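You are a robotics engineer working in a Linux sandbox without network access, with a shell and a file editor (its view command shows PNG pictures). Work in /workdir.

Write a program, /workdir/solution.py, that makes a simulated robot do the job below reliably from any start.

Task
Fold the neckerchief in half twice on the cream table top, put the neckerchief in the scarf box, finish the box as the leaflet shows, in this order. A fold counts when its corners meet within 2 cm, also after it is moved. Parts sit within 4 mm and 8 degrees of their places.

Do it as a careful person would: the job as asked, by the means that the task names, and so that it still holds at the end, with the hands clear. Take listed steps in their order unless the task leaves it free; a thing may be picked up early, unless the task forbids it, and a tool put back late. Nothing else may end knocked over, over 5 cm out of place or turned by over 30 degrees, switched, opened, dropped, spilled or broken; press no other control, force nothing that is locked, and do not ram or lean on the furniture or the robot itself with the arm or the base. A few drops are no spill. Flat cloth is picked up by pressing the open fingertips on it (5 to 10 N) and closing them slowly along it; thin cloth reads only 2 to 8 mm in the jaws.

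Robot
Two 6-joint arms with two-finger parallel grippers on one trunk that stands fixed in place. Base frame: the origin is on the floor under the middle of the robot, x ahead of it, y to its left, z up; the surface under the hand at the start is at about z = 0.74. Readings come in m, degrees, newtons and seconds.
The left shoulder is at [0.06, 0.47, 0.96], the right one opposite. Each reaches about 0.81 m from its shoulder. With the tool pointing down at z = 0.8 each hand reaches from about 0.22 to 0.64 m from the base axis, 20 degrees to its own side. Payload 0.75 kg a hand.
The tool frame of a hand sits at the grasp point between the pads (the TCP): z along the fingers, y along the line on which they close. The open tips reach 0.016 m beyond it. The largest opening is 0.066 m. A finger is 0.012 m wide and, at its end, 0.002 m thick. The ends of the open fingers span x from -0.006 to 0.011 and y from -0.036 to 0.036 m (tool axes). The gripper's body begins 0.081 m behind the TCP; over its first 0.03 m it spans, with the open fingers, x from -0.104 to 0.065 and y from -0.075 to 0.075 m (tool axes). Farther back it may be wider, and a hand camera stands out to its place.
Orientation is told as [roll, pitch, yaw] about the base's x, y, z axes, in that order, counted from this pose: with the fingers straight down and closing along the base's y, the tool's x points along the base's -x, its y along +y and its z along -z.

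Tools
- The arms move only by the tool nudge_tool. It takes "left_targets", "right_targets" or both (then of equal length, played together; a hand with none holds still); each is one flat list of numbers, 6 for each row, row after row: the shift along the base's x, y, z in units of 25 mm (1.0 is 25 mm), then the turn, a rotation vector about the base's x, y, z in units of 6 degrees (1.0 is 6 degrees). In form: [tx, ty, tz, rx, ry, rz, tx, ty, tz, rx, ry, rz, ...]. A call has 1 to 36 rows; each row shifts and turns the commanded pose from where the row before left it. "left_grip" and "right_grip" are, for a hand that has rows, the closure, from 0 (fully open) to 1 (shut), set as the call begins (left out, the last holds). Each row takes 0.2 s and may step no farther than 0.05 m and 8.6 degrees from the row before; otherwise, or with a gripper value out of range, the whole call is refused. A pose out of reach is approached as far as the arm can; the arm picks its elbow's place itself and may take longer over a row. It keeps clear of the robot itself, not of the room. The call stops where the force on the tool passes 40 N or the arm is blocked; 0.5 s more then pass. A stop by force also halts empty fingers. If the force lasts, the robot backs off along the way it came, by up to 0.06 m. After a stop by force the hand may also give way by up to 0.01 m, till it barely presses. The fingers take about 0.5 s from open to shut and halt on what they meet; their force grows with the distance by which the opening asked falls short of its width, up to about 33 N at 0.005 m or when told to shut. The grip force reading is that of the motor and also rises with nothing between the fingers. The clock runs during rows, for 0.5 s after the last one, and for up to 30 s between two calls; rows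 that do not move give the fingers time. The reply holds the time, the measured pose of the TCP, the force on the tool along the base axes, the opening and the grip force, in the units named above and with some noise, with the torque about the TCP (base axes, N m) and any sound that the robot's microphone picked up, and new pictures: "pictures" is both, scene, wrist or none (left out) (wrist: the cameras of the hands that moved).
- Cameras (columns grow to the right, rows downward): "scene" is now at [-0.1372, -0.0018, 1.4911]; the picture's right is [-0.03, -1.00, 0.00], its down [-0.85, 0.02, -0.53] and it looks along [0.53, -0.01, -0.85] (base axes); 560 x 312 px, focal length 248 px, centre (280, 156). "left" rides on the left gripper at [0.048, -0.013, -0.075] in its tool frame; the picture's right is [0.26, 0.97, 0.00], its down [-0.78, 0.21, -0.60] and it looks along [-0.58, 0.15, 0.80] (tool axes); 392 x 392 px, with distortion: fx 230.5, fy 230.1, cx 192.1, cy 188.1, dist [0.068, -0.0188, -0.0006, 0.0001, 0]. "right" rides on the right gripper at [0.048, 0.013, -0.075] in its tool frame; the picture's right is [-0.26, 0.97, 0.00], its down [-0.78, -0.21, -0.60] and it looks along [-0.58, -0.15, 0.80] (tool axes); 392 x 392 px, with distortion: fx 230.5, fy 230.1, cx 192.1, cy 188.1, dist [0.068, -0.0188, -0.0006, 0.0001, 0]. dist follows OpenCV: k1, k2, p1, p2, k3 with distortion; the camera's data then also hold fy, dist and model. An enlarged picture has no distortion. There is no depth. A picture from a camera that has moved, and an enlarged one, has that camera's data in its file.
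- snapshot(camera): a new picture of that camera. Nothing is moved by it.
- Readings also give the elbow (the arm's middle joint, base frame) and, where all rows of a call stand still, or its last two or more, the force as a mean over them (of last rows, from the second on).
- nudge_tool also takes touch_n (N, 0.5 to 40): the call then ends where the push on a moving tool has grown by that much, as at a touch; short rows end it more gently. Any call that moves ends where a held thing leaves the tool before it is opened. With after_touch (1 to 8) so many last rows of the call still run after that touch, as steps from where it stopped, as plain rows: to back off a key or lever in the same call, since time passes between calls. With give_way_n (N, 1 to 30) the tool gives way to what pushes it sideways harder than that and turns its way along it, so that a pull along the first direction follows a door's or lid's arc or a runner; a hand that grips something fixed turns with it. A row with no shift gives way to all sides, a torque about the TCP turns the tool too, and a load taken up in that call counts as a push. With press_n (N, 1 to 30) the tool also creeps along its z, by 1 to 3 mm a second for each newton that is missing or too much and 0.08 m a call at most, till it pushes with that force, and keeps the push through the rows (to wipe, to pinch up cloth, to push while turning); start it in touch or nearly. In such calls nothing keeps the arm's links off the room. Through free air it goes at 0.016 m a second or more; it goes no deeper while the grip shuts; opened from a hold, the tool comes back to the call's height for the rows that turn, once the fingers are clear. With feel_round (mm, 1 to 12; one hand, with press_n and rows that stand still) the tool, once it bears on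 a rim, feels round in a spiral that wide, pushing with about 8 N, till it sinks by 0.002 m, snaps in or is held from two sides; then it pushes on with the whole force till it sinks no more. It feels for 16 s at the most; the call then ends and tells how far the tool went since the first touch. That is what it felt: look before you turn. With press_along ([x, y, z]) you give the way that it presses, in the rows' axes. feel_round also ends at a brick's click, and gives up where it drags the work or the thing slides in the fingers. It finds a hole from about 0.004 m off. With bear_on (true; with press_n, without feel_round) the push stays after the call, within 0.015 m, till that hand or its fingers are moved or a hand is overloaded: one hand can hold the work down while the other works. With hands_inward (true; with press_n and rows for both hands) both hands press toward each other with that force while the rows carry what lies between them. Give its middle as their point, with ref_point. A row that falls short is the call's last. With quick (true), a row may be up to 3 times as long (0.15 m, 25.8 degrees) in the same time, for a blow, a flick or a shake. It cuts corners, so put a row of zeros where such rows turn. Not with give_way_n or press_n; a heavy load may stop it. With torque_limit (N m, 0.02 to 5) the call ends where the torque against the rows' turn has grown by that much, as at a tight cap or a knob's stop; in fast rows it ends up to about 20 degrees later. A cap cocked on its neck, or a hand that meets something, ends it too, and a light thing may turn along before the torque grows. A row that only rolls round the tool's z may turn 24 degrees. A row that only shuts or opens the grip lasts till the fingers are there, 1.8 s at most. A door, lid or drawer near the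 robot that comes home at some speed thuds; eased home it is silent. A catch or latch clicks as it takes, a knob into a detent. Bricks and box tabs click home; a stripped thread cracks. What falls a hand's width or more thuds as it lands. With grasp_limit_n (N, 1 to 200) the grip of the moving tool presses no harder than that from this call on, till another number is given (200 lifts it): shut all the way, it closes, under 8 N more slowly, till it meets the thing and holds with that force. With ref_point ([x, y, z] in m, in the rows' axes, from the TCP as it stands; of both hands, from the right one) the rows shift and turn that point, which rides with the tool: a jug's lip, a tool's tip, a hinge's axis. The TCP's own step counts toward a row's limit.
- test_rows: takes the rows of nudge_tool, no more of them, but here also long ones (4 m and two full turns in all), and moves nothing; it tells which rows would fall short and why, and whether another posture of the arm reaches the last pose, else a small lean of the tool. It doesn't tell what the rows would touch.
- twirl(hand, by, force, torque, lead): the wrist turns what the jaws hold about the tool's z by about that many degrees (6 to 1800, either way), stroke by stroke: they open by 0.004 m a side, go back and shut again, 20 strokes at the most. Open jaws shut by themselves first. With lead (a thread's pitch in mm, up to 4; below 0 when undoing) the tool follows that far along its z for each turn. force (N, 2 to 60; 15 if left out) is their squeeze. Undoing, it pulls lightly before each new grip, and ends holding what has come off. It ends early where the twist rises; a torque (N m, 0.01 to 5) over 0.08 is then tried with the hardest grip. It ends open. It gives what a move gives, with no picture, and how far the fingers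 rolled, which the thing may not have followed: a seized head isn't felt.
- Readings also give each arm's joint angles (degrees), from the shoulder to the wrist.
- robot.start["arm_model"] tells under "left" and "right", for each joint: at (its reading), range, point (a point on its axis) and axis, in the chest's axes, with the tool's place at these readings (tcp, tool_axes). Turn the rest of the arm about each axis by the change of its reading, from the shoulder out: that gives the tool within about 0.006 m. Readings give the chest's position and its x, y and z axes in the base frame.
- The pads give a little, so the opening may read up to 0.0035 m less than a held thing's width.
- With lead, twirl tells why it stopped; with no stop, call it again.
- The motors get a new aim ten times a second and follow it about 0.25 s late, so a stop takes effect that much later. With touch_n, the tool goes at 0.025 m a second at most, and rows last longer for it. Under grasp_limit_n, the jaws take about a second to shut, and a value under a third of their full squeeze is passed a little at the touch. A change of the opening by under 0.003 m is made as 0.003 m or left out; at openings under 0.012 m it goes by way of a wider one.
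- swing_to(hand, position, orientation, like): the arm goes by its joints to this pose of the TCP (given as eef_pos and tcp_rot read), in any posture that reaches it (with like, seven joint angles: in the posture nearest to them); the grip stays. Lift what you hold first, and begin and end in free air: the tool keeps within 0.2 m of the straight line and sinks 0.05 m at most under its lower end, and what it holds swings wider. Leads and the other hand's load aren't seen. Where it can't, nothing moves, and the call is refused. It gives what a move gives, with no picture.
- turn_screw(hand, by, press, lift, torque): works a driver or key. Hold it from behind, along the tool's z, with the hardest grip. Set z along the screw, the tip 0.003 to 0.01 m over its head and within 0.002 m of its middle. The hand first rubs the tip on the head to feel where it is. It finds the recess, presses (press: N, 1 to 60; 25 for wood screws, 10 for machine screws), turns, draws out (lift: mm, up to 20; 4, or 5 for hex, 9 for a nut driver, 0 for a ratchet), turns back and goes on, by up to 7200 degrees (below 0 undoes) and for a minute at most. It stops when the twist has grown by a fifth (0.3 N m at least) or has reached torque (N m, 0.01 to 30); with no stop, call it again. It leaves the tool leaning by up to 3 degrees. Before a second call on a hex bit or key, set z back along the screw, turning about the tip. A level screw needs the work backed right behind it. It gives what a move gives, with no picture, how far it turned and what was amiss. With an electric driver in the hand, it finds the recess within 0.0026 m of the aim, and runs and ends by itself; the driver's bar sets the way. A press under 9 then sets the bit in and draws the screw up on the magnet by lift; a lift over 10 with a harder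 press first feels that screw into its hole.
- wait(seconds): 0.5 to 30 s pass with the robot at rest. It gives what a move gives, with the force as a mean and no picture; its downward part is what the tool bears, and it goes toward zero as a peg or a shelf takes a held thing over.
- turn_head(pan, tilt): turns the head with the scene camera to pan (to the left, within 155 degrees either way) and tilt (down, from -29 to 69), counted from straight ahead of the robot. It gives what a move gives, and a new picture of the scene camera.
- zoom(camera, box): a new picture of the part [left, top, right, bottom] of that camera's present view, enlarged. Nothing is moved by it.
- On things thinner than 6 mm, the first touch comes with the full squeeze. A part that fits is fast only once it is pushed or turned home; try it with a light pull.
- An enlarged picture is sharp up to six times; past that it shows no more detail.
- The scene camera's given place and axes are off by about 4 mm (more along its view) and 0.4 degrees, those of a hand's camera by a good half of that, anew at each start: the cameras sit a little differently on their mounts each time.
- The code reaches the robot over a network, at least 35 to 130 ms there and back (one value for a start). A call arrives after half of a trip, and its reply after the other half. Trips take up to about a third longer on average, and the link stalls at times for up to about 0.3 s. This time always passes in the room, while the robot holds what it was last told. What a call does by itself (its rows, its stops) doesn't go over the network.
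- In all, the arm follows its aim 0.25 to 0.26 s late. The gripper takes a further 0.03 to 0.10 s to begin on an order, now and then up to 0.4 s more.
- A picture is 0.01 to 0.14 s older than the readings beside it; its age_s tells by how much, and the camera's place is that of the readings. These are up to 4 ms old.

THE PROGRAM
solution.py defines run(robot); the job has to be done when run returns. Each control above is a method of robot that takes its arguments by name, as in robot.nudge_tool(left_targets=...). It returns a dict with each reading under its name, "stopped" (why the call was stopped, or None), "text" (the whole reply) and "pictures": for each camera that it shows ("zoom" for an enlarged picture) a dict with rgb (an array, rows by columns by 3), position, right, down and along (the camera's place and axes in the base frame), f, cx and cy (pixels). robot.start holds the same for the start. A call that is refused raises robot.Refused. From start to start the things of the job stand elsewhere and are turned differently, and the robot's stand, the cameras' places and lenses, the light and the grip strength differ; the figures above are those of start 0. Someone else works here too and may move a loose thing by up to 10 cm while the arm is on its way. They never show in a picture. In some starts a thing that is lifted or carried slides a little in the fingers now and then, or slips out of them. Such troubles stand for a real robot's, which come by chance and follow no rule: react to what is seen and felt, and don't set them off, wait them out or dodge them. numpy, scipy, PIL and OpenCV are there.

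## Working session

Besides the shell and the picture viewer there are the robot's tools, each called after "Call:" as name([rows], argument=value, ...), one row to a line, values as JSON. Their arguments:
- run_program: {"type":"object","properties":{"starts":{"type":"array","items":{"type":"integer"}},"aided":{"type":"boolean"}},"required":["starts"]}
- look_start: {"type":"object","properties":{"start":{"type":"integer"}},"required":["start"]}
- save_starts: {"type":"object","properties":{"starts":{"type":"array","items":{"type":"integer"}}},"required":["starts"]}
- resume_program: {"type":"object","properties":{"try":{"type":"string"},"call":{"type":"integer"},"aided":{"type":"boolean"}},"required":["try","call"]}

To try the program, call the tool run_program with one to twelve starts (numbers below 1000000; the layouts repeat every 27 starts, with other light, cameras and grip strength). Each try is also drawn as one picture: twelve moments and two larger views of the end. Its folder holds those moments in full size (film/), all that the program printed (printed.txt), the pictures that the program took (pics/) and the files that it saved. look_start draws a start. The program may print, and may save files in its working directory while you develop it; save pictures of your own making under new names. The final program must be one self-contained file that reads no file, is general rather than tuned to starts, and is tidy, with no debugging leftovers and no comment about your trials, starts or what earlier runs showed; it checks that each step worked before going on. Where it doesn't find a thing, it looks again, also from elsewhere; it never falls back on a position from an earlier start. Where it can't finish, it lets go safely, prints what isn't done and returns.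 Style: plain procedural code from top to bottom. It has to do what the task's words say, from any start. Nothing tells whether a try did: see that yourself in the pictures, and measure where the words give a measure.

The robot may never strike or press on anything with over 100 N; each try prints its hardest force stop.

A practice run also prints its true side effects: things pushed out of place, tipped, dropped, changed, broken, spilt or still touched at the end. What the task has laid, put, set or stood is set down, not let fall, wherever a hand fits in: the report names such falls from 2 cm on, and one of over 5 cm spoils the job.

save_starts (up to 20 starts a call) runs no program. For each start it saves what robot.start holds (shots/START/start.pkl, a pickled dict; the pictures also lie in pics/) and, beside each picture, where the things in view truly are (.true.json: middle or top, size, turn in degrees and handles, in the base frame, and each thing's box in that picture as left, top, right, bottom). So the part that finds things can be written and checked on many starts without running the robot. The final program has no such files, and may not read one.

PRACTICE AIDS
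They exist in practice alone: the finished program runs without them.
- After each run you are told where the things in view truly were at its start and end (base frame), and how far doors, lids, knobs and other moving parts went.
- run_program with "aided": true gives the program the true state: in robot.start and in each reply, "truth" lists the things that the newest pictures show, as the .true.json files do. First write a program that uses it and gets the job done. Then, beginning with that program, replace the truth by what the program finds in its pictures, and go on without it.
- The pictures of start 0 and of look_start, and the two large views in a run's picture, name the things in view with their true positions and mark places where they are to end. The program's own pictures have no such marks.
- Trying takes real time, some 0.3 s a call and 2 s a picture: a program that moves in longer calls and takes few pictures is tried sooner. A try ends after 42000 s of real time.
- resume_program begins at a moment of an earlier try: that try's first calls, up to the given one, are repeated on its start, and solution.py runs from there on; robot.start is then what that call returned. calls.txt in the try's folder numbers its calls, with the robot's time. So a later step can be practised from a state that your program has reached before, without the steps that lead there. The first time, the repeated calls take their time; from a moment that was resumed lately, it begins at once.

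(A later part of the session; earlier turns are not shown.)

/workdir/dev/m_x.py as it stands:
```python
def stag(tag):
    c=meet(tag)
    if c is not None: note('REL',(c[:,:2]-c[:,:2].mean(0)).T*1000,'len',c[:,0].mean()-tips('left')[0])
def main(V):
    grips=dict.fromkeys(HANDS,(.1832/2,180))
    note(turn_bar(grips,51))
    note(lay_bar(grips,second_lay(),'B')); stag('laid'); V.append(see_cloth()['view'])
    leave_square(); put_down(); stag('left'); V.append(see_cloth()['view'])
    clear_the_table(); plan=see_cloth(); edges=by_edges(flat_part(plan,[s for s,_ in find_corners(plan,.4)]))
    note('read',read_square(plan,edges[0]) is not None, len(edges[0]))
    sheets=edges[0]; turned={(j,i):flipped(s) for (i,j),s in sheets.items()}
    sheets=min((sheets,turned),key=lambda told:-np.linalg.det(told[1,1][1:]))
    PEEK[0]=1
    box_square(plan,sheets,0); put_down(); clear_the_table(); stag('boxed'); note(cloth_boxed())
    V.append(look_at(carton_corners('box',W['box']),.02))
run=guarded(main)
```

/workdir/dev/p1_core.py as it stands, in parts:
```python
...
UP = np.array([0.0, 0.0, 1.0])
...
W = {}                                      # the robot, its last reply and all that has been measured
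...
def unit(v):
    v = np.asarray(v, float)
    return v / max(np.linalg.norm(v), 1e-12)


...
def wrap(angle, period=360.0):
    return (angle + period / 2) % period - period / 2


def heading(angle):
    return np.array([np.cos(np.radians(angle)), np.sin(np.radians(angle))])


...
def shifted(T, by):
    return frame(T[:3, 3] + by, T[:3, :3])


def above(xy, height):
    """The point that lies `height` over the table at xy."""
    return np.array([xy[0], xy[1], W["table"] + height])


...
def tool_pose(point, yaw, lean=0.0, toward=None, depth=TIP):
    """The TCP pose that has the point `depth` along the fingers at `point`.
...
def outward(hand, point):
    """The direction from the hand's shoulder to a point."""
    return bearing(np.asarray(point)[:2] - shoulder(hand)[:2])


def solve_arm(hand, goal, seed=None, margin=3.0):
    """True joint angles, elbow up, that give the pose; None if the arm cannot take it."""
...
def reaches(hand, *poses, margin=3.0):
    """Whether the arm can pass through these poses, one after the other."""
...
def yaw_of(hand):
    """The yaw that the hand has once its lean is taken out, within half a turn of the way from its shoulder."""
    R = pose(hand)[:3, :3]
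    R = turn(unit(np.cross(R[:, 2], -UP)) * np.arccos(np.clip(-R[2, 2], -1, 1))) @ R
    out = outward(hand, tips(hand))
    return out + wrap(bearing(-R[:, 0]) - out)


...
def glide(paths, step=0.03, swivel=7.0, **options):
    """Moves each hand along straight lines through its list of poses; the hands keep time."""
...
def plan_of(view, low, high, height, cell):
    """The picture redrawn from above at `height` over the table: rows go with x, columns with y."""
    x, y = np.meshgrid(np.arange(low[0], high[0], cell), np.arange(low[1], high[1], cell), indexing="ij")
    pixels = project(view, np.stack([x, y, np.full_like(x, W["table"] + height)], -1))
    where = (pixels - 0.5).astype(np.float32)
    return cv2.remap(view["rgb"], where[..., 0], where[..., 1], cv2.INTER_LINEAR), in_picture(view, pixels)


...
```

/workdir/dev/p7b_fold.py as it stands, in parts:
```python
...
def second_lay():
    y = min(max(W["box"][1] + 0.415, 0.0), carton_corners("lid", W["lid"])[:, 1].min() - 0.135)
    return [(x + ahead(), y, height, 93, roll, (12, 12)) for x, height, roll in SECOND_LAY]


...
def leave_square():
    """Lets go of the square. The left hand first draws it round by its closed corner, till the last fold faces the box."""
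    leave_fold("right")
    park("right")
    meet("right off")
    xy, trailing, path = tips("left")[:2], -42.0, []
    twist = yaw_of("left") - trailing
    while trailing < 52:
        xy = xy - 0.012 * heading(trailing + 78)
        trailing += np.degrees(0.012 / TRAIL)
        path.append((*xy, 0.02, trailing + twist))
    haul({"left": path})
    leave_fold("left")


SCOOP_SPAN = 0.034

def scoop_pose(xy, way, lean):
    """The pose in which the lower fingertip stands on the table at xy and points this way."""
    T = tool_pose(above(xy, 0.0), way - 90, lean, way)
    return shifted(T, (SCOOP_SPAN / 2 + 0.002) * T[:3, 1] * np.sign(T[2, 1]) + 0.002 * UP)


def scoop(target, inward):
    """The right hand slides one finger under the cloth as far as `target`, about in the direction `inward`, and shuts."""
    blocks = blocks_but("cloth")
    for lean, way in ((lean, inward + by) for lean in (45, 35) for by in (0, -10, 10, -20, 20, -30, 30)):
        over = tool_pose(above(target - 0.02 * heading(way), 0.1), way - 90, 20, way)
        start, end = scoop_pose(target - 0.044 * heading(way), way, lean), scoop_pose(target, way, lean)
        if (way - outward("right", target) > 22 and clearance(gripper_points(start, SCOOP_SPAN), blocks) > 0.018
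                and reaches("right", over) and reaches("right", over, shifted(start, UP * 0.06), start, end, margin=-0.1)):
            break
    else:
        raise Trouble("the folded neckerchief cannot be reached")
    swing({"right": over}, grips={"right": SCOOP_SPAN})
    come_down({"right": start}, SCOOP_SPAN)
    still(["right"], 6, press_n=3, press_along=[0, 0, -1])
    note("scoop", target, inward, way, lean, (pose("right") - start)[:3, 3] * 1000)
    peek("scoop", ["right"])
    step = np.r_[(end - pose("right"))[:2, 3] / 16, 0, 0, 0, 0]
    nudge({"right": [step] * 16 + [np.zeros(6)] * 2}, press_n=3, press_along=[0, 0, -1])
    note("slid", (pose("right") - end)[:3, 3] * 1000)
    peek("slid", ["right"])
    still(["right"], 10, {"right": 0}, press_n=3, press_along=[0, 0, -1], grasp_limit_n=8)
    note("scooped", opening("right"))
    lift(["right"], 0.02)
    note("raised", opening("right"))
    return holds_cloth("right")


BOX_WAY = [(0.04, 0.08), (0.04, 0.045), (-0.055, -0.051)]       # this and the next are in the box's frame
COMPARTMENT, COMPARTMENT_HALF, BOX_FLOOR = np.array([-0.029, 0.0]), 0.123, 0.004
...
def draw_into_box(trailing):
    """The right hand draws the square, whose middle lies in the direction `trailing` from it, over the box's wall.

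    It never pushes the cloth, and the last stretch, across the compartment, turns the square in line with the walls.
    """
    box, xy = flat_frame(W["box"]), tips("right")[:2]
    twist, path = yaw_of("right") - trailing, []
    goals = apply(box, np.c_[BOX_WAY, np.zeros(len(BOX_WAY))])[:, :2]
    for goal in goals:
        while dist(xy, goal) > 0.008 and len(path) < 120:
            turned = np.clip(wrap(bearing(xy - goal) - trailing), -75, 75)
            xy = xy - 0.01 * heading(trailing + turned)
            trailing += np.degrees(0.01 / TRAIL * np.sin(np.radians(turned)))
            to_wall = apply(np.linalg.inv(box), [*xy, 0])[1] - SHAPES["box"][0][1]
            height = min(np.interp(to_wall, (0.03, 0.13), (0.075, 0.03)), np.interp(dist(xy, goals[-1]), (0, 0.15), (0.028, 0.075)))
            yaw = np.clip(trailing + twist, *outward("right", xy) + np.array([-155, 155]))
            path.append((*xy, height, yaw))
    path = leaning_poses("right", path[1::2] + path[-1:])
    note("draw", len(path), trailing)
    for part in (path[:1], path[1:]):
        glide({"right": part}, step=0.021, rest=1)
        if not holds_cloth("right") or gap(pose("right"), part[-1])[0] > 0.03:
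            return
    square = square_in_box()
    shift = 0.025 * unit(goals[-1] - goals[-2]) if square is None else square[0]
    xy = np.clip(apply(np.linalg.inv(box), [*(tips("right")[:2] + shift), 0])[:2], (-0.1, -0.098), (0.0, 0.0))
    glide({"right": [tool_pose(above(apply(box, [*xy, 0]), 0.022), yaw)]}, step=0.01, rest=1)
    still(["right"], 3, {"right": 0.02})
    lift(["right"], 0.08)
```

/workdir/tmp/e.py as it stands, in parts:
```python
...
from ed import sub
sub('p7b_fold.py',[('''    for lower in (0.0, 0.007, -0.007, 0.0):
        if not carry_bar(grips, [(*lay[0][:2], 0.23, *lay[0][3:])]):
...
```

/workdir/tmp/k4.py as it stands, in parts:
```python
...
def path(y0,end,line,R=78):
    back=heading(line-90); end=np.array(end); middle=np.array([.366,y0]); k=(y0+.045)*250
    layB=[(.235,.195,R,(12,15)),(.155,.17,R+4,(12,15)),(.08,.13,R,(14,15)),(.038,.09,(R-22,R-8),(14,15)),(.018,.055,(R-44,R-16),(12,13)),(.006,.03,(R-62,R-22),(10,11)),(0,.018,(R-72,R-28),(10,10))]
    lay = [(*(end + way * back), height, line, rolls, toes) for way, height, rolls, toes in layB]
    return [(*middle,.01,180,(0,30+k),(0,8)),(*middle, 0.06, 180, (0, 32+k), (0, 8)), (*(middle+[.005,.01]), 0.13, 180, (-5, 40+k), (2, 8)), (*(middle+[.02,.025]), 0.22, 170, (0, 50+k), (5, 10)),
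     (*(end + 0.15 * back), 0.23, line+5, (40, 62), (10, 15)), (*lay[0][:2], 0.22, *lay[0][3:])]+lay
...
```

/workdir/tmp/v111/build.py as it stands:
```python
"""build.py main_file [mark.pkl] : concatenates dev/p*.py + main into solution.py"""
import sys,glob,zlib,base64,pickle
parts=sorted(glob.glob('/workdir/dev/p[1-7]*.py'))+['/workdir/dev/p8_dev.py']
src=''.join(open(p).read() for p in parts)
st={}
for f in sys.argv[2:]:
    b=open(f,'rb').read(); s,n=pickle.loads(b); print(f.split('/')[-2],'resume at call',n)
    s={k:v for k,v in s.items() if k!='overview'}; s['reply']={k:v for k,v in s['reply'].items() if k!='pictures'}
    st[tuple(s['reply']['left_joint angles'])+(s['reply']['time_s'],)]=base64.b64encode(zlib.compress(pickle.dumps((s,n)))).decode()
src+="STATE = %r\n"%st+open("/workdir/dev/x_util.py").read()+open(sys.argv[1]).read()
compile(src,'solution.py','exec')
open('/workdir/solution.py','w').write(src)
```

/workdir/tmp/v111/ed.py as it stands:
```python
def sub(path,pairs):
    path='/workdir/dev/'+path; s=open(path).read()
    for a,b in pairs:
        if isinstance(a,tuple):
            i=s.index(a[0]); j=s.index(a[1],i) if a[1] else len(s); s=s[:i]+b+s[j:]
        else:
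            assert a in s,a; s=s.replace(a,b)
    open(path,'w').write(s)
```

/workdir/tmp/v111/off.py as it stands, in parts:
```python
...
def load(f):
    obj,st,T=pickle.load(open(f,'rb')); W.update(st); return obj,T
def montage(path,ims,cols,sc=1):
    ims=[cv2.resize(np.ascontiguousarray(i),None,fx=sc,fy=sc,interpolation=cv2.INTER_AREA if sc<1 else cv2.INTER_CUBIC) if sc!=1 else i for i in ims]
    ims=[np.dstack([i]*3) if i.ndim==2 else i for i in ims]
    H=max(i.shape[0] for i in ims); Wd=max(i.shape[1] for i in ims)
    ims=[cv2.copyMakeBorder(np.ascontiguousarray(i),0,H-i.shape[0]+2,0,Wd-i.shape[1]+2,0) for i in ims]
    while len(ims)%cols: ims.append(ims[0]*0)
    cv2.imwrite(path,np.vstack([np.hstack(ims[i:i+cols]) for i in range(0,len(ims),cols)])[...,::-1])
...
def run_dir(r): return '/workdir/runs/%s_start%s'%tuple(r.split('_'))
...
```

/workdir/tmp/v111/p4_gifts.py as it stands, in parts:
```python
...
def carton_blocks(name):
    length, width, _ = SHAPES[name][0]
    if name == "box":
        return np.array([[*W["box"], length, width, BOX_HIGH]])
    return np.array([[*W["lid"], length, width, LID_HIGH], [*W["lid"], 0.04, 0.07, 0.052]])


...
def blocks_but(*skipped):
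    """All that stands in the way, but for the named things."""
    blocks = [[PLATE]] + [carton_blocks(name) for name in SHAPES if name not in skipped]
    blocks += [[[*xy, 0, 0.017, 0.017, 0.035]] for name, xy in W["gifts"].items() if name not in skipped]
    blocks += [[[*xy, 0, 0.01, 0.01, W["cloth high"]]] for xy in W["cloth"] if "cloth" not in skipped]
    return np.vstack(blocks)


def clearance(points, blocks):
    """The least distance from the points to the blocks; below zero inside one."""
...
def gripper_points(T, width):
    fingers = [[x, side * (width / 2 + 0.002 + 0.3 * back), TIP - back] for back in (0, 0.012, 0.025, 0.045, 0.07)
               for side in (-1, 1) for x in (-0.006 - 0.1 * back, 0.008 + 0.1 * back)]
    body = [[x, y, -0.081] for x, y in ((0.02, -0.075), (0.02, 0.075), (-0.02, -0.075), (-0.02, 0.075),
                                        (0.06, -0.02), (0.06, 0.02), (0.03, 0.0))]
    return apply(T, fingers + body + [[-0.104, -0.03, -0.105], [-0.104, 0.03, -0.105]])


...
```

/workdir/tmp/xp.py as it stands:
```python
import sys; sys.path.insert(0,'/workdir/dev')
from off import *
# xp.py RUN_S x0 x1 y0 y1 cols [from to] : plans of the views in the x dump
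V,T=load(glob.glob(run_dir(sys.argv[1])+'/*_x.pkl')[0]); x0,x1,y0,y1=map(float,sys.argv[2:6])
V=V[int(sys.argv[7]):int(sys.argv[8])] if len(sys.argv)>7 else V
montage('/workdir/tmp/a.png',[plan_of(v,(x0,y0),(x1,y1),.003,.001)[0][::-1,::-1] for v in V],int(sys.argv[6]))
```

```bash
cd /workdir; cat dev/mock.py | head -60; python3 dev/mock.py runs/111_start2/mark_269_heldB.pkl v | grep -v EXC | sed -n 1,40p | cut -c1-160
```

```text
"""dry run: python3 dev/mock.py mark.pkl  (runs solution.py on an ideal kinematic robot; pictures are stale)"""
import sys,os,pickle,glob; import numpy as np
os.makedirs('/workdir/tmp/mock',exist_ok=True); f=os.path.abspath(sys.argv[1]); os.chdir('/workdir/tmp/mock')
G={}; exec(compile(open('/workdir/solution.py').read(),'solution.py','exec'),G); W=G['W']
s,n=pickle.load(open(f,'rb')); R=G['Rotation']
def pic(v):
    T=v['given']; return dict(rgb=v['rgb'],position=T[:3,3],right=T[:3,0],down=T[:3,1],along=T[:3,2],f=v['f'][0],cx=v['centre'][0],cy=v['centre'][1])
P=pic(s['overview'])
class Mock:
    class Refused(Exception): pass
    def __init__(m): m.start=dict(s['reply'],pictures={}); m.r=m.start
    def out(m,**p): m.r=dict(m.r,stopped=None,text='',truth=None,pictures=p); return m.r
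    def snapshot(m,camera): return m.out(**{camera:P})
    def zoom(m,camera,box): return m.out(zoom=P)
    def wait(m,seconds): return m.out()
    def turn_head(m,**k): return m.out(scene=P)
    def swing_to(m,hand,position,orientation,like):
        r=m.r=dict(m.r); r[hand+'_joint angles']=list(like); r[hand+'_eef_pos']=np.array(position); r[hand+'_tcp_rot']=np.array(orientation); return m.out()
    def nudge_tool(m,**k):
        r=m.r=dict(m.r)
        for h in G['HANDS']:
            if h+'_targets' not in k: continue
            rows=np.reshape(k[h+'_targets'],(-1,6)); lim=3 if k.get('quick') else 1
            assert len(rows)<=36 and np.linalg.norm(rows[:,:3],axis=1).max()<=2*lim and np.linalg.norm(rows[:,3:],axis=1).max()<=1.433*lim,('refused',np.abs(rows).max(0))
            q=G['read_joints'](h,r); T=G['chain'](h,q)[0]; T[:3,3]=T[:3,3]; d=np.array(r[h+'_eef_pos'])-T[:3,3]; qs=[q]
            for row in rows:
                T=G['frame'](T[:3,3]+row[:3]*.025,G['turn'](np.radians(6*row[3:]))@T[:3,:3])
                for j in (0,):
                    q2=G['solve_arm'](h,W[h]['base']@T,q,-5)
                if q2 is None: print('MOCK short row',h,T[:3,3]); break
                q=q2; qs.append(q)
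            jump=np.degrees(np.abs(np.diff(qs,axis=0))).max(0) if len(qs)>1 else 0
            if np.max(jump)>25 or len(sys.argv)>2 and np.max(jump)>1: print('MOCK',G['CALLS'][0],h,'rows',len(rows),'q',np.degrees(q).round(),'step',np.round(jump))
            T=G['chain'](h,q)[0]; a=list(r[h+'_joint angles'])
            for i,j in enumerate(G['JOINTS']): a[j]=float(np.degrees(q[i]))
            r[h+'_joint angles']=a; r[h+'_eef_pos']=T[:3,3]+d*0; r[h+'_tcp_rot']=R.from_matrix(T[:3,:3]@G['FINGERS_DOWN']).as_euler('xyz',degrees=True)
            if h+'_grip' in k: r[h+'_grip_width']=max(.066*(1-k[h+'_grip']),.0032)
        return m.out(**({'left':P,'right':P} if k.get('pictures') else {}))
G['MOCK']=True; G['OPT']['steps']=1; G['run'](Mock()); L=open('log.txt').read()
print(L[L.index('EXC'):][-600:] if 'EXC' in L else 'ok')
MOCK 270 left rows 3 q [65. 38. 85. -4. 57. 64.] step [0. 2. 0. 0. 2. 0.]
MOCK 270 right rows 3 q [40. 58. 62. 62. 49. -3.] step [0. 2. 1. 1. 1. 1.]
MOCK 271 left rows 16 q [ 72.  33.  66. -45.  91.  28.] step [1. 4. 4. 5. 4. 3.]
MOCK 271 right rows 16 q [37. 19. 98. 80. 21.  3.] step [0. 3. 5. 3. 3. 3.]
MOCK 273 left rows 13 q [  34.   22.  108. -137.   34.   56.] step [ 4.  4.  9. 12.  7.  4.]
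MOCK 273 right rows 13 q [ 53.  53.  50.  96. -38.   5.] step [ 1.  6. 10.  3.  3.  5.]
MOCK 274 left rows 9 q [  34.   25.  109. -140.   36.   60.] step [0. 3. 1. 4. 3. 5.]
MOCK 274 right rows 9 q [ 53.  55.  51.  92. -38.  10.] step [0. 2. 1. 4. 0. 5.]
MOCK 276 left rows 5 q [  56.   20.  141. -112.   20.   70.] step [11.  8. 20.  9. 11.  8.]
MOCK 276 right rows 5 q [ 71.  44.  85. 138. -35.   6.] step [10. 11. 25. 19.  7. 17.]
MOCK 280 right rows 8 q [ 73.  32.  90. 144. -42.  -0.] step [0. 2. 1. 1. 1. 1.]
MOCK 282 right rows 27 q [-39.  -9. 105.   0.  82. -41.] step [4. 1. 0. 5. 2. 2.]
MOCK 284 left rows 24 q [65. 46. 74. -4. 60. 71.] step [ 2.  2.  5. 36.  8. 36.]
MOCK 286 left rows 8 q [65. 39. 70. -4. 72. 71.] step [0. 1. 1. 0. 2. 0.]
MOCK 287 left rows 1 q [65. 37. 68. -4. 75. 71.] step [0. 1. 2. 0. 3. 0.]
MOCK 288 left rows 25 q [-40.  -9. 105.  -3.  85. -41.] step [4. 2. 1. 0. 0. 5.]
```

```bash
cd /workdir; python3 - <<'E'
import sys; sys.path.insert(0,'dev')
from ed import sub
sub('p7b_fold.py',[
("""    twist = yaw_of("left") - trailing
    while""","""    twist = yaw_of("left") - trailing
    glide({"left": [tool_pose(above(xy, 0.02), trailing + twist)]}, swivel=3.5)
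    while"""),
])
E
python3 dev/build.py dev/m_x.py runs/111_start2/mark_269_heldB.pkl; python3 dev/mock.py runs/111_start2/mark_269_heldB.pkl | tail -22 | cut -c1-220
```

```text
111_start2 resume at call 269
MOCK 276 right rows 5 q [ 71.  44.  85. 138. -35.   6.] step [10. 11. 25. 19.  7. 17.]
EXC .py", line 2650, in run | try: f(V) | File "solution.py", line 2668, in main | box_square(plan,sheets,0); put_down(); clear_the_table(); stag('boxed'); note(cloth_boxed()) | File "solution.py", line 2495, in box_squa
```

Call:
resume_program(try="111_start2", call=269, aided=true)

```text
start 2: the program ran to its end; ended at 548 s after 57 calls; force stops 0; side effects: none; picture: runs/114_start2/film.png
truly, at the start (base frame, m): neckerchief middle [0.406, 0.063, 0.76], its own corners [[0.422, 0.143, 0.741], [0.341, 0.051, 0.741], [0.328, -0.071, 0.741], [0.514, 0.111, 0.742]], 23% lying open; cream table top top [0.56, 0.1, 0.74], turned -90.0 degrees; scarf box top [0.36, -0.285, 0.744], turned -90.0 degrees; scarf box lid middle [0.41, 0.489, 0.766], turned -90.0 degrees; scent bottle middle [0.627, 0.624, 0.756], turned 124.0 degrees; cedar block middle [0.454, 0.237, 0.755], turned 76.0 degrees; ring case middle [0.271, 0.223, 0.755], turned 82.0 degrees; guest soap middle [0.608, -0.227, 0.754], turned -61.0 degrees; lip balm middle [0.628, 0.02, 0.754], turned 34.0 degrees; scarf box middle [0.39, -0.285, 0.76], turned -90.0 degrees
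truly, at the end (base frame, m): neckerchief middle [0.363, -0.253, 0.748], its own corners [[0.421, -0.165, 0.793], [0.419, -0.165, 0.789], [0.418, -0.165, 0.785], [0.416, -0.163, 0.782]], 25% lying open; cream table top top [0.56, 0.1, 0.74], turned -90.0 degrees; scarf box top [0.359, -0.285, 0.744], turned -90.0 degrees; scarf box lid middle [0.41, 0.489, 0.766], turned -90.0 degrees; scent bottle middle [0.627, 0.624, 0.756], turned 124.0 degrees; cedar block middle [0.356, 0.68, 0.755], turned 135.0 degrees; ring case middle [0.255, 0.679, 0.755], turned 135.0 degrees; guest soap middle [0.585, -0.458, 0.754], turned -90.0 degrees; lip balm middle [0.455, 0.681, 0.754], turned 1.0 degrees
```

```bash
cd /workdir; cut -c1-230 runs/114_start2/log.txt; python3 tmp/xp.py 114_2 .2 .62 -.45 .3 1; python3 - <<'E'
import sys; sys.path.insert(0,'/workdir/dev')
from off import *
V,T=load(glob.glob(run_dir('114_2')+'/*_x.pkl')[0])
ims=[plan_of(v,(.22,y),(.58,y+.36),.003,.001)[0][::-1,::-1] for v,y in zip(V,(-.05,-.05,-.45))]
montage('/workdir/tmp/a.png',ims,3)
E
```

```text
460 #269 resumed 269 ['stopped', 'text', 'time_s', 'left_eef_pos', 'left_tcp_rot', 'left_ft_force']
465 #272 bar [array([ 4., -4.,  7.]), array([5., 6., 5.])] [0.0036, 0.0022]
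470 #274 bar [array([-5., -2., -2.]), array([-5.,  1.,  2.])] [0.0036, 0.0022]
470 #274 True
472 #275 bar [array([ 1., -1.,  0.]), array([1., 1., 6.])] [0.0036, 0.0022]
472 #276 hangB [0.626 0.035 0.796 0.626 0.04  0.791 0.598 0.041 0.777 0.591 0.053 0.779] 0.07
472 #276 MARK hangB 276
472 #277 quick rows 5 took 1.60 cpu 0.01
474 #277 bar [array([ 2., -2.,  9.]), array([-2., -8., -8.])] [0.0035, 0.0021]
474 #277 True
474 #278 laid [0.498 0.045 0.744 0.498 0.045 0.741 0.502 0.05  0.741 0.492 0.062 0.741] 0.25
474 #278 laid MEET [(3, 1, 0), (6, 2, 1)] max 18
474 #278 REL [[ 0.5  0.5  4.5 -5.5]
 [-5.5 -5.5 -0.5 11.5]] len 0.17997191411395724
486 #284 right off [0.495 0.046 0.744 0.495 0.046 0.741 0.499 0.05  0.741 0.49  0.062 0.741] 0.26
486 #284 right off MEET [(3, 1, 0), (6, 2, 0)] max 17
493 #286 haul [array([ 0.,  4., -5.])] [0.0035]
503 #291 left [0.467 0.175 0.744 0.466 0.176 0.741 0.462 0.18  0.741 0.45  0.172 0.741] 0.26
503 #291 left MEET [(3, 1, 0), (6, 2, 1)] max 18
503 #291 REL [[  5.75   4.75   0.75 -11.25]
 [ -0.75   0.25   4.25  -3.75]] len 0.15466579156386434
503 #296 TWICE [ -3.9     0.635  -4.251 -11.095] 0.25499013806706117
503 #296 read True 9
517 #306 down [array([2.377, 0.993, 3.996])]
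519 #307 scoop [ 0.296 -0.002] 71.24955905907264 91.24955905907264 35 [2.303 0.892 0.322]
523 #309 slid [ 2.652 -4.035  0.078]
528 #311 scooped 0.003
529 #312 raised 0.003
529 #312 draw 22 70.1972182128718
546 #324 boxed [ 0.421 -0.165  0.793  0.419 -0.165  0.789  0.418 -0.165  0.785  0.416 -0.163  0.782] 0.25
546 #324 boxed MEET [(4, 1, 0), (4, 2, 1)] max 12
546 #324 REL [[ 2.5  0.5 -0.5 -2.5]
 [-0.5 -0.5 -0.5  1.5]] len 0.1143958410925533
546 #325 False
```

View /workdir/tmp/a.png

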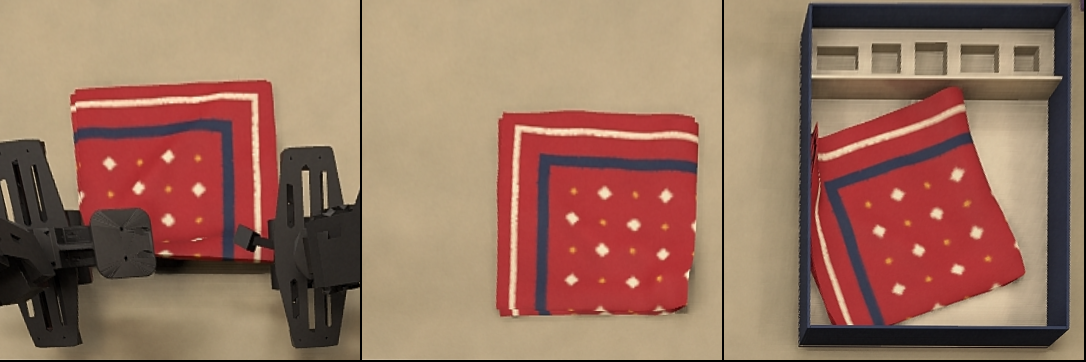

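```bash
cd /workdir; cat > tmp/tx.py <<'E'
import numpy as np
h=lambda a:np.array([np.cos(np.radians(a)),np.sin(np.radians(a))]); br=lambda v:np.degrees(np.arctan2(v[1],v[0])); wrap=lambda a:(a+180)%360-180
def sim(xy,tr,goals,T=.14):
    xy=np.array(xy); out=[]
    for g in goals:
        while np.linalg.norm(xy-g)>.008:
            t=np.clip(wrap(br(xy-g)-tr),-75,75); xy=xy-.01*h(tr+t); tr+=np.degrees(.01/T*np.sin(np.radians(t)))
        m=xy+.105*h(tr); c=np.array([m+.138*h(tr-2+90*k) for k in range(4)])
        out.append('(%.3f %.3f) tr%.0f xmax%.2f ymax%.2f'%(*xy,tr,c[:,0].max(),c[:,1].max()))
    return out
for start in ((-.08,.285),(-.08,.39)):
  for way in ([(.04,.08),(.04,.045),(-.055,-.051)],[(.045,.1),(.045,-.04),(-.09,-.07)],[(.045,.1),(.045,-.06),(-.09,-.07)],[(.03,.1),(.03,-.07),(-.09,-.075)],[(.06,.16),(.06,-.03),(-.09,-.07)],[(.07,.16),(.06,.0),(0,-.06),(-.09,-.072)],[(.06,.18),(.05,.0),(.01,-.06),(-.09,-.072)]):
    print(start,sim(start,52,np.array(way)))
E
python3 tmp/tx.py; grep -h -E "ONCE|laidA MEET|STATE MEET" runs/111_start*/log.txt | grep -B1 -A0 "ONCE" | cut -c1-120 | head -70
```

```text
(-0.08, 0.285) ['(0.036 0.087) tr106 xmax0.14 ymax0.32', '(0.040 0.047) tr103 xmax0.15 ymax0.28', '(-0.051 -0.047) tr70 xmax0.11 ymax0.18']
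(-0.08, 0.285) ['(0.043 0.103) tr108 xmax0.14 ymax0.34', '(0.045 -0.037) tr97 xmax0.17 ymax0.20', '(-0.091 -0.070) tr49 xmax0.08 ymax0.11']
(-0.08, 0.285) ['(0.043 0.103) tr108 xmax0.14 ymax0.34', '(0.045 -0.057) tr96 xmax0.17 ymax0.18', '(-0.084 -0.070) tr48 xmax0.09 ymax0.11']
(-0.08, 0.285) ['(0.027 0.104) tr104 xmax0.14 ymax0.34', '(0.030 -0.065) tr95 xmax0.16 ymax0.18', '(-0.089 -0.075) tr49 xmax0.08 ymax0.11']
(-0.08, 0.285) ['(0.062 0.159) tr112 xmax0.15 ymax0.39', '(0.060 -0.031) tr95 xmax0.19 ymax0.21', '(-0.085 -0.069) tr46 xmax0.09 ymax0.11']
(-0.08, 0.285) ['(0.065 0.164) tr114 xmax0.15 ymax0.39', '(0.060 0.004) tr96 xmax0.19 ymax0.25', '(0.005 -0.055) tr75 xmax0.16 ymax0.18', '(-0.083 -0.071) tr47 xmax0.09 ymax0.10']
(-0.08, 0.285) ['(0.055 0.183) tr111 xmax0.15 ymax0.41', '(0.050 0.003) tr94 xmax0.18 ymax0.25', '(0.013 -0.056) tr80 xmax0.17 ymax0.18', '(-0.086 -0.071) tr47 xmax0.08 ymax0.10']
(-0.08, 0.39) ['(0.039 0.082) tr105 xmax0.15 ymax0.32', '(0.040 0.052) tr103 xmax0.15 ymax0.29', '(-0.055 -0.051) tr69 xmax0.11 ymax0.17']
(-0.08, 0.39) ['(0.043 0.105) tr106 xmax0.15 ymax0.34', '(0.045 -0.035) tr96 xmax0.17 ymax0.21', '(-0.090 -0.070) tr49 xmax0.08 ymax0.11']
(-0.08, 0.39) ['(0.043 0.105) tr106 xmax0.15 ymax0.34', '(0.045 -0.055) tr96 xmax0.17 ymax0.19', '(-0.084 -0.070) tr48 xmax0.09 ymax0.11']
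(-0.08, 0.39) ['(0.030 0.100) tr104 xmax0.14 ymax0.34', '(0.030 -0.070) tr94 xmax0.16 ymax0.17', '(-0.089 -0.075) tr48 xmax0.08 ymax0.10']
(-0.08, 0.39) ['(0.060 0.159) tr110 xmax0.15 ymax0.39', '(0.060 -0.031) tr95 xmax0.19 ymax0.21', '(-0.085 -0.069) tr46 xmax0.09 ymax0.11']
(-0.08, 0.39) ['(0.067 0.164) tr112 xmax0.16 ymax0.39', '(0.060 0.004) tr95 xmax0.19 ymax0.25', '(0.005 -0.054) tr75 xmax0.16 ymax0.18', '(-0.083 -0.071) tr46 xmax0.09 ymax0.10']
(-0.08, 0.39) ['(0.059 0.182) tr111 xmax0.15 ymax0.41', '(0.050 0.002) tr93 xmax0.18 ymax0.24', '(0.012 -0.057) tr79 xmax0.17 ymax0.18', '(-0.087 -0.072) tr46 xmax0.08 ymax0.10']
913 #482 STATE MEET [(11, 2, 1), (30, 3, 0)] max 399
913 #482 ONCE [5.303 3.928 6.861]
913 #482 ONCE [ 3.471 -3.681 24.054]
--
337 #184 STATE MEET [(16, 2, 1), (49, 3, 0)] max 406
337 #184 ONCE [11.623  9.437 18.257]
337 #184 ONCE [37.854 -2.962 31.117]
--
1048 #520 STATE MEET [(9, 1, 0), (13, 3, 2)] max 393
1048 #520 ONCE [ 4.828 -4.374  5.642]
1048 #520 ONCE [ 2.256 -0.108  4.135]
--
424 #256 STATE MEET [(13, 1, 0), (21, 3, 2)] max 401
424 #256 ONCE [11.197  6.961 15.93 ]
424 #256 ONCE [ 8.301 -2.093 15.113]
--
411 #242 STATE MEET [(12, 1, 0), (20, 3, 2)] max 398
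411 #242 ONCE [ 8.233  1.48  10.634]
411 #242 ONCE [ 8.683 -1.742 13.707]
--
716 #412 STATE MEET [(14, 1, 0), (20, 3, 2)] max 400
716 #412 ONCE [4.846 1.103 5.985]
716 #412 ONCE [ 2.862 -1.445  8.902]
--
927 #509 STATE MEET [(13, 1, 0), (24, 3, 2)] max 398
927 #509 ONCE [ 6.255  2.583 11.047]
927 #509 ONCE [ 8.691 -1.803 11.622]
--
442 #251 STATE MEET [(8, 3, 2), (13, 1, 0)] max 393
442 #251 ONCE [ 4.79  -1.597 16.7  ]
442 #251 ONCE [5.524 1.743 9.545]
--
961 #474 STATE MEET [(15, 2, 1), (41, 3, 0)] max 400
961 #474 ONCE [7.204 1.5   7.829]
961 #474 ONCE [ 9.59  -2.681  9.847]
--
437 #249 STATE MEET [(11, 2, 1), (18, 3, 0)] max 403
437 #249 ONCE [ 6.476 -1.441 11.595]
437 #249 ONCE [8.243 4.802 6.536]
```

```bash
cd /workdir; python3 - <<'E'
import sys; sys.path.insert(0,'dev')
from ed import sub
sub('p7b_fold.py',[
("BOX_WAY = [(0.04, 0.08), (0.04, 0.045), (-0.055, -0.051)]  ","BOX_WAY = [(0.04, 0.1), (0.04, -0.045), (-0.088, -0.072)]  "),
("while trailing < 52:","while trailing < 58:"),
("shift = 0.025 * unit(goals[-1] - goals[-2]) if","shift = 0.01 * unit(goals[-1] - goals[-2]) if"),
("(-0.1, -0.098), (0.0, 0.0))","(-0.115, -0.098), (0.0, 0.0))"),
])
E
python3 dev/build.py dev/m_x.py runs/111_start2/mark_269_heldB.pkl; python3 dev/mock.py runs/111_start2/mark_269_heldB.pkl | tail -22 | cut -c1-120
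```

```text
111_start2 resume at call 269
MOCK 276 right rows 5 q [ 71.  44.  85. 138. -35.   6.] step [10. 11. 25. 19.  7. 17.]
EXC .py", line 2650, in run | try: f(V) | File "solution.py", line 2668, in main | box_square(plan,sheets,0); put_down()
```

Call:
resume_program(try="111_start2", call=269, aided=true)

```text
start 2: the program ran to its end; ended at 507 s after 29 calls; force stops 0; side effects: none; picture: runs/115_start2/film.png
truly, at the start (base frame, m): neckerchief middle [0.406, 0.063, 0.76], its own corners [[0.422, 0.143, 0.741], [0.341, 0.051, 0.741], [0.328, -0.071, 0.741], [0.514, 0.111, 0.742]], 23% lying open; cream table top top [0.56, 0.1, 0.74], turned -90.0 degrees; scarf box top [0.36, -0.285, 0.744], turned -90.0 degrees; scarf box lid middle [0.41, 0.489, 0.766], turned -90.0 degrees; scent bottle middle [0.627, 0.624, 0.756], turned 124.0 degrees; cedar block middle [0.454, 0.237, 0.755], turned 76.0 degrees; ring case middle [0.271, 0.223, 0.755], turned 82.0 degrees; guest soap middle [0.608, -0.227, 0.754], turned -61.0 degrees; lip balm middle [0.628, 0.02, 0.754], turned 34.0 degrees; scarf box middle [0.39, -0.285, 0.76], turned -90.0 degrees
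truly, at the end (base frame, m): neckerchief middle [0.367, 0.079, 0.742], its own corners [[0.457, 0.178, 0.744], [0.456, 0.179, 0.741], [0.452, 0.184, 0.741], [0.442, 0.172, 0.741]], 26% lying open; cream table top top [0.56, 0.1, 0.74], turned -90.0 degrees; scarf box top [0.36, -0.285, 0.744], turned -90.0 degrees; scarf box lid middle [0.41, 0.489, 0.766], turned -90.0 degrees; scent bottle middle [0.627, 0.624, 0.756], turned 124.0 degrees; cedar block middle [0.356, 0.68, 0.755], turned 135.0 degrees; ring case middle [0.255, 0.679, 0.755], turned 135.0 degrees; guest soap middle [0.585, -0.458, 0.754], turned -90.0 degrees; lip balm middle [0.455, 0.681, 0.754], turned 1.0 degrees
```

```bash
cd /workdir; grep -v -E "bar |MARK|quick" runs/115_start2/log.txt | cut -c1-200;  python3 - <<'E'
import sys; sys.path.insert(0,'/workdir/dev')
from off import *
V,T=load(glob.glob(run_dir('115_2')+'/*_x.pkl')[0])
B=[load(f)[0] for f in sorted(glob.glob(run_dir('115_2')+'/*_boxed.pkl'))]
ims=[plan_of(v,(.22,y),(.58,y+.36),.003,.001)[0][::-1,::-1] for v,y in zip([V[1],B[0],V[2]],(-.05,-.45,-.45))]
montage('/workdir/tmp/a.png',ims,3)
E
```

```text
460 #269 resumed 269 ['stopped', 'text', 'time_s', 'left_eef_pos', 'left_tcp_rot', 'left_ft_force']
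470 #274 True
472 #276 hangB [0.628 0.038 0.792 0.627 0.041 0.79  0.602 0.043 0.775 0.594 0.058 0.775] 0.07
474 #277 True
474 #278 laid [0.496 0.043 0.744 0.496 0.044 0.741 0.5   0.049 0.741 0.49  0.059 0.741] 0.25
474 #278 laid MEET [(3, 1, 0), (6, 2, 1)] max 17
474 #278 REL [[ 0.5   0.5   4.5  -5.5 ]
 [-5.75 -4.75  0.25 10.25]] len 0.17860274704388196
486 #284 right off [0.494 0.044 0.744 0.494 0.045 0.741 0.499 0.049 0.741 0.488 0.059 0.741] 0.26
486 #284 right off MEET [(3, 1, 0), (6, 2, 1)] max 16
494 #286 haul [array([-1.,  3., -5.])] [0.0035]
504 #291 left [0.457 0.178 0.744 0.456 0.179 0.741 0.452 0.184 0.741 0.442 0.172 0.741] 0.26
504 #291 left MEET [(3, 1, 0), (6, 2, 1)] max 16
504 #291 REL [[ 5.25  4.25  0.25 -9.75]
 [-0.25  0.75  5.75 -6.25]] len 0.14524124495235546
504 #296 TWICE [-3.255  1.765 -4.102 -7.41 ] 0.25488494411571333
504 #296 read True 9
504 #298 EXC 2650, in run | try: f(V) | File "solution.py", line 2668, in main | box_square(plan,sheets,0); put_down(); clear_the_table(); stag('boxed'); note(cloth_boxed()) | File "solution.py", lineTraceback (most recent call last):
  File "<stdin>", line 5, in <module>
IndexError: list index out of range
```

View /workdir/tmp/a.png

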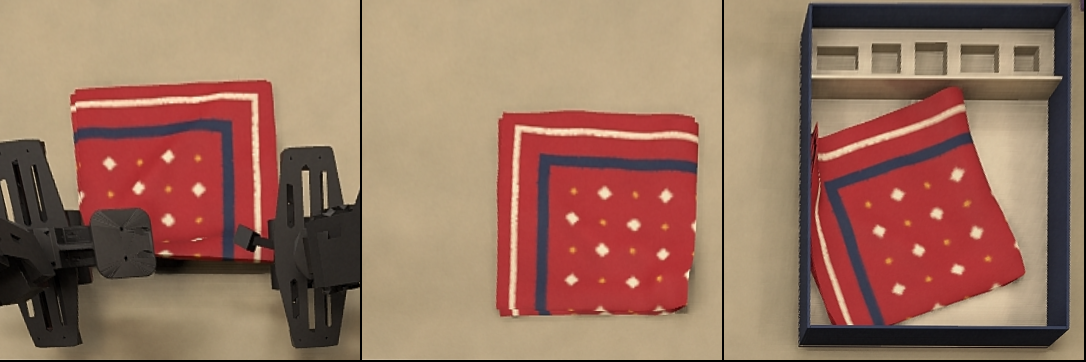

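```bash
cd /workdir; cat > tmp/k14.py <<'E'
import sys; sys.path.insert(0,'/workdir/dev')
from off import *
V,T=load(glob.glob(run_dir('115_2')+'/*_x.pkl')[0])
blocks=blocks_but('cloth'); print(W['box'],W['near'],len(blocks))
for target in ((.296,-.002),(.30,-.01),(.32,0),(.34,0.0)):
  target=np.array(target)
  for lean in (45,35):
    out=[]
    for way in (80,90,100,110):
        over = tool_pose(above(target - 0.02 * heading(way), 0.1), way - 90, 20, way)
        start, end = scoop_pose(target - 0.044 * heading(way), way, lean), scoop_pose(target, way, lean)
        q=solve_arm('right',over,None,-30)
        out.append('%d: c%.0f/%.0f %d%d %s'%(way,1000*clearance(gripper_points(start,SCOOP_SPAN),blocks),1000*clearance(gripper_points(start,SCOOP_SPAN),carton_blocks('box')),reaches('right',over),reaches("right", over, shifted(start, UP * 0.06), start, end, margin=-0.1),np.degrees(q[2:5]).round().astype(int)))
    print(target,lean,round(outward('right',target)),' | '.join(out))
E
python3 tmp/k14.py; grep -n -A14 "^def blocks_but" dev/p4_gifts.py;  grep -n -A14 "^def gripper_points" dev/p*.py; grep -n -A10 "^def clearance" dev/p*.py; grep -n "^PLATE" dev/p*.py
```

```text
[ 0.387 -0.291 -0.309] 0.22 9
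[ 0.296 -0.002] 45 63 80: c11/11 11 [97 11 39] | 90: c12/12 11 [95 16 42] | 100: c11/11 11 [92 19 46] | 110: c15/15 11 [88 21 51]
[ 0.296 -0.002] 35 63 80: c20/20 11 [97 11 39] | 90: c21/21 11 [95 16 42] | 100: c20/20 11 [92 19 46] | 110: c23/23 11 [88 21 51]
[ 0.3  -0.01] 45 62 80: c3/3 11 [98 12 39] | 90: c4/4 11 [96 16 42] | 100: c3/3 11 [93 20 46] | 110: c7/7 11 [90 22 51]
[ 0.3  -0.01] 35 62 80: c13/13 11 [98 12 39] | 90: c14/14 11 [96 16 42] | 100: c14/14 11 [93 20 46] | 110: c16/16 11 [90 22 51]
[0.32 0.  ] 45 61 80: c13/13 11 [93 12 41] | 90: c14/14 11 [91 16 44] | 100: c13/13 11 [88 19 49] | 110: c17/17 11 [84 21 54]
[0.32 0.  ] 35 61 80: c22/22 11 [93 12 41] | 90: c23/23 11 [91 16 44] | 100: c22/22 11 [88 19 49] | 110: c25/25 11 [84 21 54]
[0.34 0.  ] 45 59 80: c13/13 11 [90 12 43] | 90: c14/14 11 [87 17 46] | 100: c13/13 11 [84 19 51] | 110: c17/17 11 [80 21 56]
[0.34 0.  ] 35 59 80: c22/22 11 [90 12 43] | 90: c23/23 11 [87 17 46] | 100: c22/22 11 [84 19 51] | 110: c25/25 11 [80 21 56]
23:def blocks_but(*skipped):
24-    """All that stands in the way, but for the named things."""
25-    blocks = [[PLATE]] + [carton_blocks(name) for name in SHAPES if name not in skipped]
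26-    blocks += [[[*xy, 0, 0.017, 0.017, 0.035]] for name, xy in W["gifts"].items() if name not in skipped]
27-    blocks += [[[*xy, 0, 0.01, 0.01, W["cloth high"]]] for xy in W["cloth"] if "cloth" not in skipped]
28-    return np.vstack(blocks)
29-
30-
31-def clearance(points, blocks):
32-    """The least distance from the points to the blocks; below zero inside one."""
33-    d = np.asarray(points)[:, None] - np.c_[blocks[:, :2], W["table"] + blocks[:, 5]]
34-    c, s = heading(blocks[:, 2])
35-    out = np.stack([abs(d[..., 0] * c + d[..., 1] * s) - blocks[:, 3],
36-                    abs(d[..., 1] * c - d[..., 0] * s) - blocks[:, 4], d[..., 2]], -1)
37-    return float((np.linalg.norm(np.maximum(out, 0), axis=-1) + np.minimum(out.max(-1), 0)).min())
dev/p4_gifts.py:40:def gripper_points(T, width):
dev/p4_gifts.py-41-    fingers = [[x, side * (width / 2 + 0.002 + 0.3 * back), TIP - back] for back in (0, 0.012, 0.025, 0.045, 0.07)
dev/p4_gifts.py-42-               for side in (-1, 1) for x in (-0.006 - 0.1 * back, 0.008 + 0.1 * back)]
dev/p4_gifts.py-43-    body = [[x, y, -0.081] for x, y in ((0.02, -0.075), (0.02, 0.075), (-0.02, -0.075), (-0.02, 0.075),
dev/p4_gifts.py-44-                                        (0.06, -0.02), (0.06, 0.02), (0.03, 0.0))]
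dev/p4_gifts.py-45-    return apply(T, fingers + body + [[-0.104, -0.03, -0.105], [-0.104, 0.03, -0.105]])
dev/p4_gifts.py-46-
dev/p4_gifts.py-47-
dev/p4_gifts.py-48-def touch_down(hand, force=3.0, **options):
dev/p4_gifts.py-49-    return still([hand], 4, press_n=force, press_along=[0, 0, -1], **options)
dev/p4_gifts.py-50-
dev/p4_gifts.py-51-
dev/p4_gifts.py-52-def lift(hands, by, **options):
dev/p4_gifts.py-53-    return glide({hand: [shifted(pose(hand), UP * by)] for hand in hands}, step=0.015, **options)
dev/p4_gifts.py-54-
dev/p4_gifts.py:31:def clearance(points, blocks):
dev/p4_gifts.py-32-    """The least distance from the points to the blocks; below zero inside one."""
dev/p4_gifts.py-33-    d = np.asarray(points)[:, None] - np.c_[blocks[:, :2], W["table"] + blocks[:, 5]]
dev/p4_gifts.py-34-    c, s = heading(blocks[:, 2])
dev/p4_gifts.py-35-    out = np.stack([abs(d[..., 0] * c + d[..., 1] * s) - blocks[:, 3],
dev/p4_gifts.py-36-                    abs(d[..., 1] * c - d[..., 0] * s) - blocks[:, 4], d[..., 2]], -1)
dev/p4_gifts.py-37-    return float((np.linalg.norm(np.maximum(out, 0), axis=-1) + np.minimum(out.max(-1), 0)).min())
dev/p4_gifts.py-38-
dev/p4_gifts.py-39-
dev/p4_gifts.py-40-def gripper_points(T, width):
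dev/p4_gifts.py-41-    fingers = [[x, side * (width / 2 + 0.002 + 0.3 * back), TIP - back] for back in (0, 0.012, 0.025, 0.045, 0.07)
dev/p4_gifts.py:5:PLATE = [-0.325, 0.0, 0.0, 0.5, 1.0, 0.11]  # blocks: x, y, yaw, half length, half width, height
```

```bash
cd /workdir; python3 - <<'E'
import sys; sys.path.insert(0,'dev')
from ed import sub
sub('p7b_fold.py',[
("while trailing < 58:","while trailing < 53:"),
("W[\"box\"][1] + 0.415","W[\"box\"][1] + 0.43"),
("SCOOP_SPAN = 0.034","SCOOP_SPAN = 0.036"),
("for lean in (45, 35) for by","for lean in (45, 40, 35, 30) for by"),
("blocks) > 0.018\n","blocks) > 0.011\n"),
])
E
python3 dev/build.py dev/m_x.py runs/111_start2/mark_269_heldB.pkl; python3 dev/mock.py runs/111_start2/mark_269_heldB.pkl | tail -22 | cut -c1-120
```

```text
111_start2 resume at call 269
MOCK 276 right rows 5 q [ 72.  47.  81. 140. -37.   3.] step [10. 12. 28. 19.  7. 19.]
EXC .py", line 2650, in run | try: f(V) | File "solution.py", line 2668, in main | box_square(plan,sheets,0); put_down()
```

Call:
resume_program(try="111_start2", call=269, aided=true)

```text
start 2: the program ran to its end; ended at 553 s after 59 calls; force stops 0; side effects: none; picture: runs/116_start2/film.png
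truly, at the start (base frame, m): neckerchief middle [0.406, 0.063, 0.76], its own corners [[0.422, 0.143, 0.741], [0.341, 0.051, 0.741], [0.328, -0.071, 0.741], [0.514, 0.111, 0.742]], 23% lying open; cream table top top [0.56, 0.1, 0.74], turned -90.0 degrees; scarf box top [0.36, -0.285, 0.744], turned -90.0 degrees; scarf box lid middle [0.41, 0.489, 0.766], turned -90.0 degrees; scent bottle middle [0.627, 0.624, 0.756], turned 124.0 degrees; cedar block middle [0.454, 0.237, 0.755], turned 76.0 degrees; ring case middle [0.271, 0.223, 0.755], turned 82.0 degrees; guest soap middle [0.608, -0.227, 0.754], turned -61.0 degrees; lip balm middle [0.628, 0.02, 0.754], turned 34.0 degrees; scarf box middle [0.39, -0.285, 0.76], turned -90.0 degrees
truly, at the end (base frame, m): neckerchief middle [0.363, -0.285, 0.746], its own corners [[0.447, -0.18, 0.749], [0.445, -0.178, 0.746], [0.44, -0.176, 0.746], [0.441, -0.18, 0.745]], 26% lying open; cream table top top [0.56, 0.1, 0.74], turned -90.0 degrees; scarf box top [0.359, -0.285, 0.744], turned -90.0 degrees; scarf box lid middle [0.41, 0.489, 0.766], turned -90.0 degrees; scent bottle middle [0.627, 0.624, 0.756], turned 124.0 degrees; cedar block middle [0.356, 0.68, 0.755], turned 135.0 degrees; ring case middle [0.255, 0.679, 0.755], turned 135.0 degrees; guest soap middle [0.585, -0.458, 0.754], turned -90.0 degrees; lip balm middle [0.455, 0.681, 0.754], turned 1.0 degrees
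```

```bash
cd /workdir; grep -v -E "bar |MARK" runs/116_start2/log.txt | cut -c1-200;  python3 - <<'E'
import sys; sys.path.insert(0,'/workdir/dev')
from off import *
V,T=load(glob.glob(run_dir('116_2')+'/*_x.pkl')[0])
B=[load(f)[0] for f in sorted(glob.glob(run_dir('116_2')+'/*_boxed.pkl'))]
ims=[plan_of(v,(.22,y),(.58,y+.36),.003,.001)[0][::-1,::-1] for v,y in zip([V[1],B[0],V[2]],(-.05,-.45,-.45))]
montage('/workdir/tmp/a.png',ims,3)
E
```

```text
460 #269 resumed 269 ['stopped', 'text', 'time_s', 'left_eef_pos', 'left_tcp_rot', 'left_ft_force']
470 #274 True
472 #276 hangB [0.624 0.047 0.796 0.624 0.053 0.791 0.596 0.055 0.777 0.589 0.069 0.778] 0.07
472 #277 quick rows 5 took 1.70 cpu 0.02
474 #277 True
474 #278 laid [0.495 0.059 0.744 0.495 0.058 0.741 0.5   0.064 0.742 0.493 0.077 0.74 ] 0.25
474 #278 laid MEET [(3, 1, 0), (7, 2, 0)] max 19
474 #278 REL [[-0.75 -0.75  4.25 -2.75]
 [-5.5  -6.5  -0.5  12.5 ]] len 0.17685215897421963
487 #284 right off [0.493 0.059 0.744 0.493 0.058 0.741 0.498 0.064 0.742 0.491 0.078 0.74 ] 0.25
487 #284 right off MEET [(3, 1, 0), (7, 2, 0)] max 20
494 #286 haul [array([-0.,  4., -4.])] [0.0035]
504 #291 left [0.473 0.185 0.743 0.473 0.185 0.741 0.468 0.191 0.742 0.454 0.185 0.74 ] 0.26
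504 #291 left MEET [(2, 1, 0), (8, 2, 0)] max 19
504 #291 REL [[  6.    6.    1.  -13. ]
 [ -1.5  -1.5   4.5  -1.5]] len 0.16067790677221794
504 #296 TWICE [-2.717  0.863 -4.48  -1.068] 0.2511505588428665
504 #296 read True 9
518 #306 down [array([2.094, 0.844, 4.135])]
520 #307 scoop [0.297 0.015] 69.20742593152077 89.20742593152077 45 [2.33  1.115 0.359]
524 #309 slid [ 2.565 -3.197  0.293]
530 #311 scooped 0.0032
531 #312 raised 0.0032
531 #312 draw 27 49.6558225536352
541 #316 IN BOX [-2.53   1.908] 6 0.21504273504273505 [-1.383  1.239] 6.818172190054156
551 #325 boxed [ 0.447 -0.18   0.749  0.445 -0.178  0.746  0.44  -0.176  0.746  0.441 -0.18   0.745] 0.26
551 #325 boxed MEET [(4, 1, 0), (4, 3, 2)] max 9
551 #325 REL [[ 3.75  1.75 -3.25 -2.25]
 [-1.5   0.5   2.5  -1.5 ]] len 0.13926290352649762
551 #326 IN BOX [-2.341  3.03 ] 9 0.25338593030900725 [-0.651  1.905] 6.308837024486451
551 #327 BOXED [ 0.447 -0.18   0.749  0.445 -0.178  0.746  0.44  -0.176  0.746  0.441 -0.18   0.745] 0.26
551 #327 BOXED MEET [(4, 1, 0), (4, 3, 2)] max 9
551 #327 True
```

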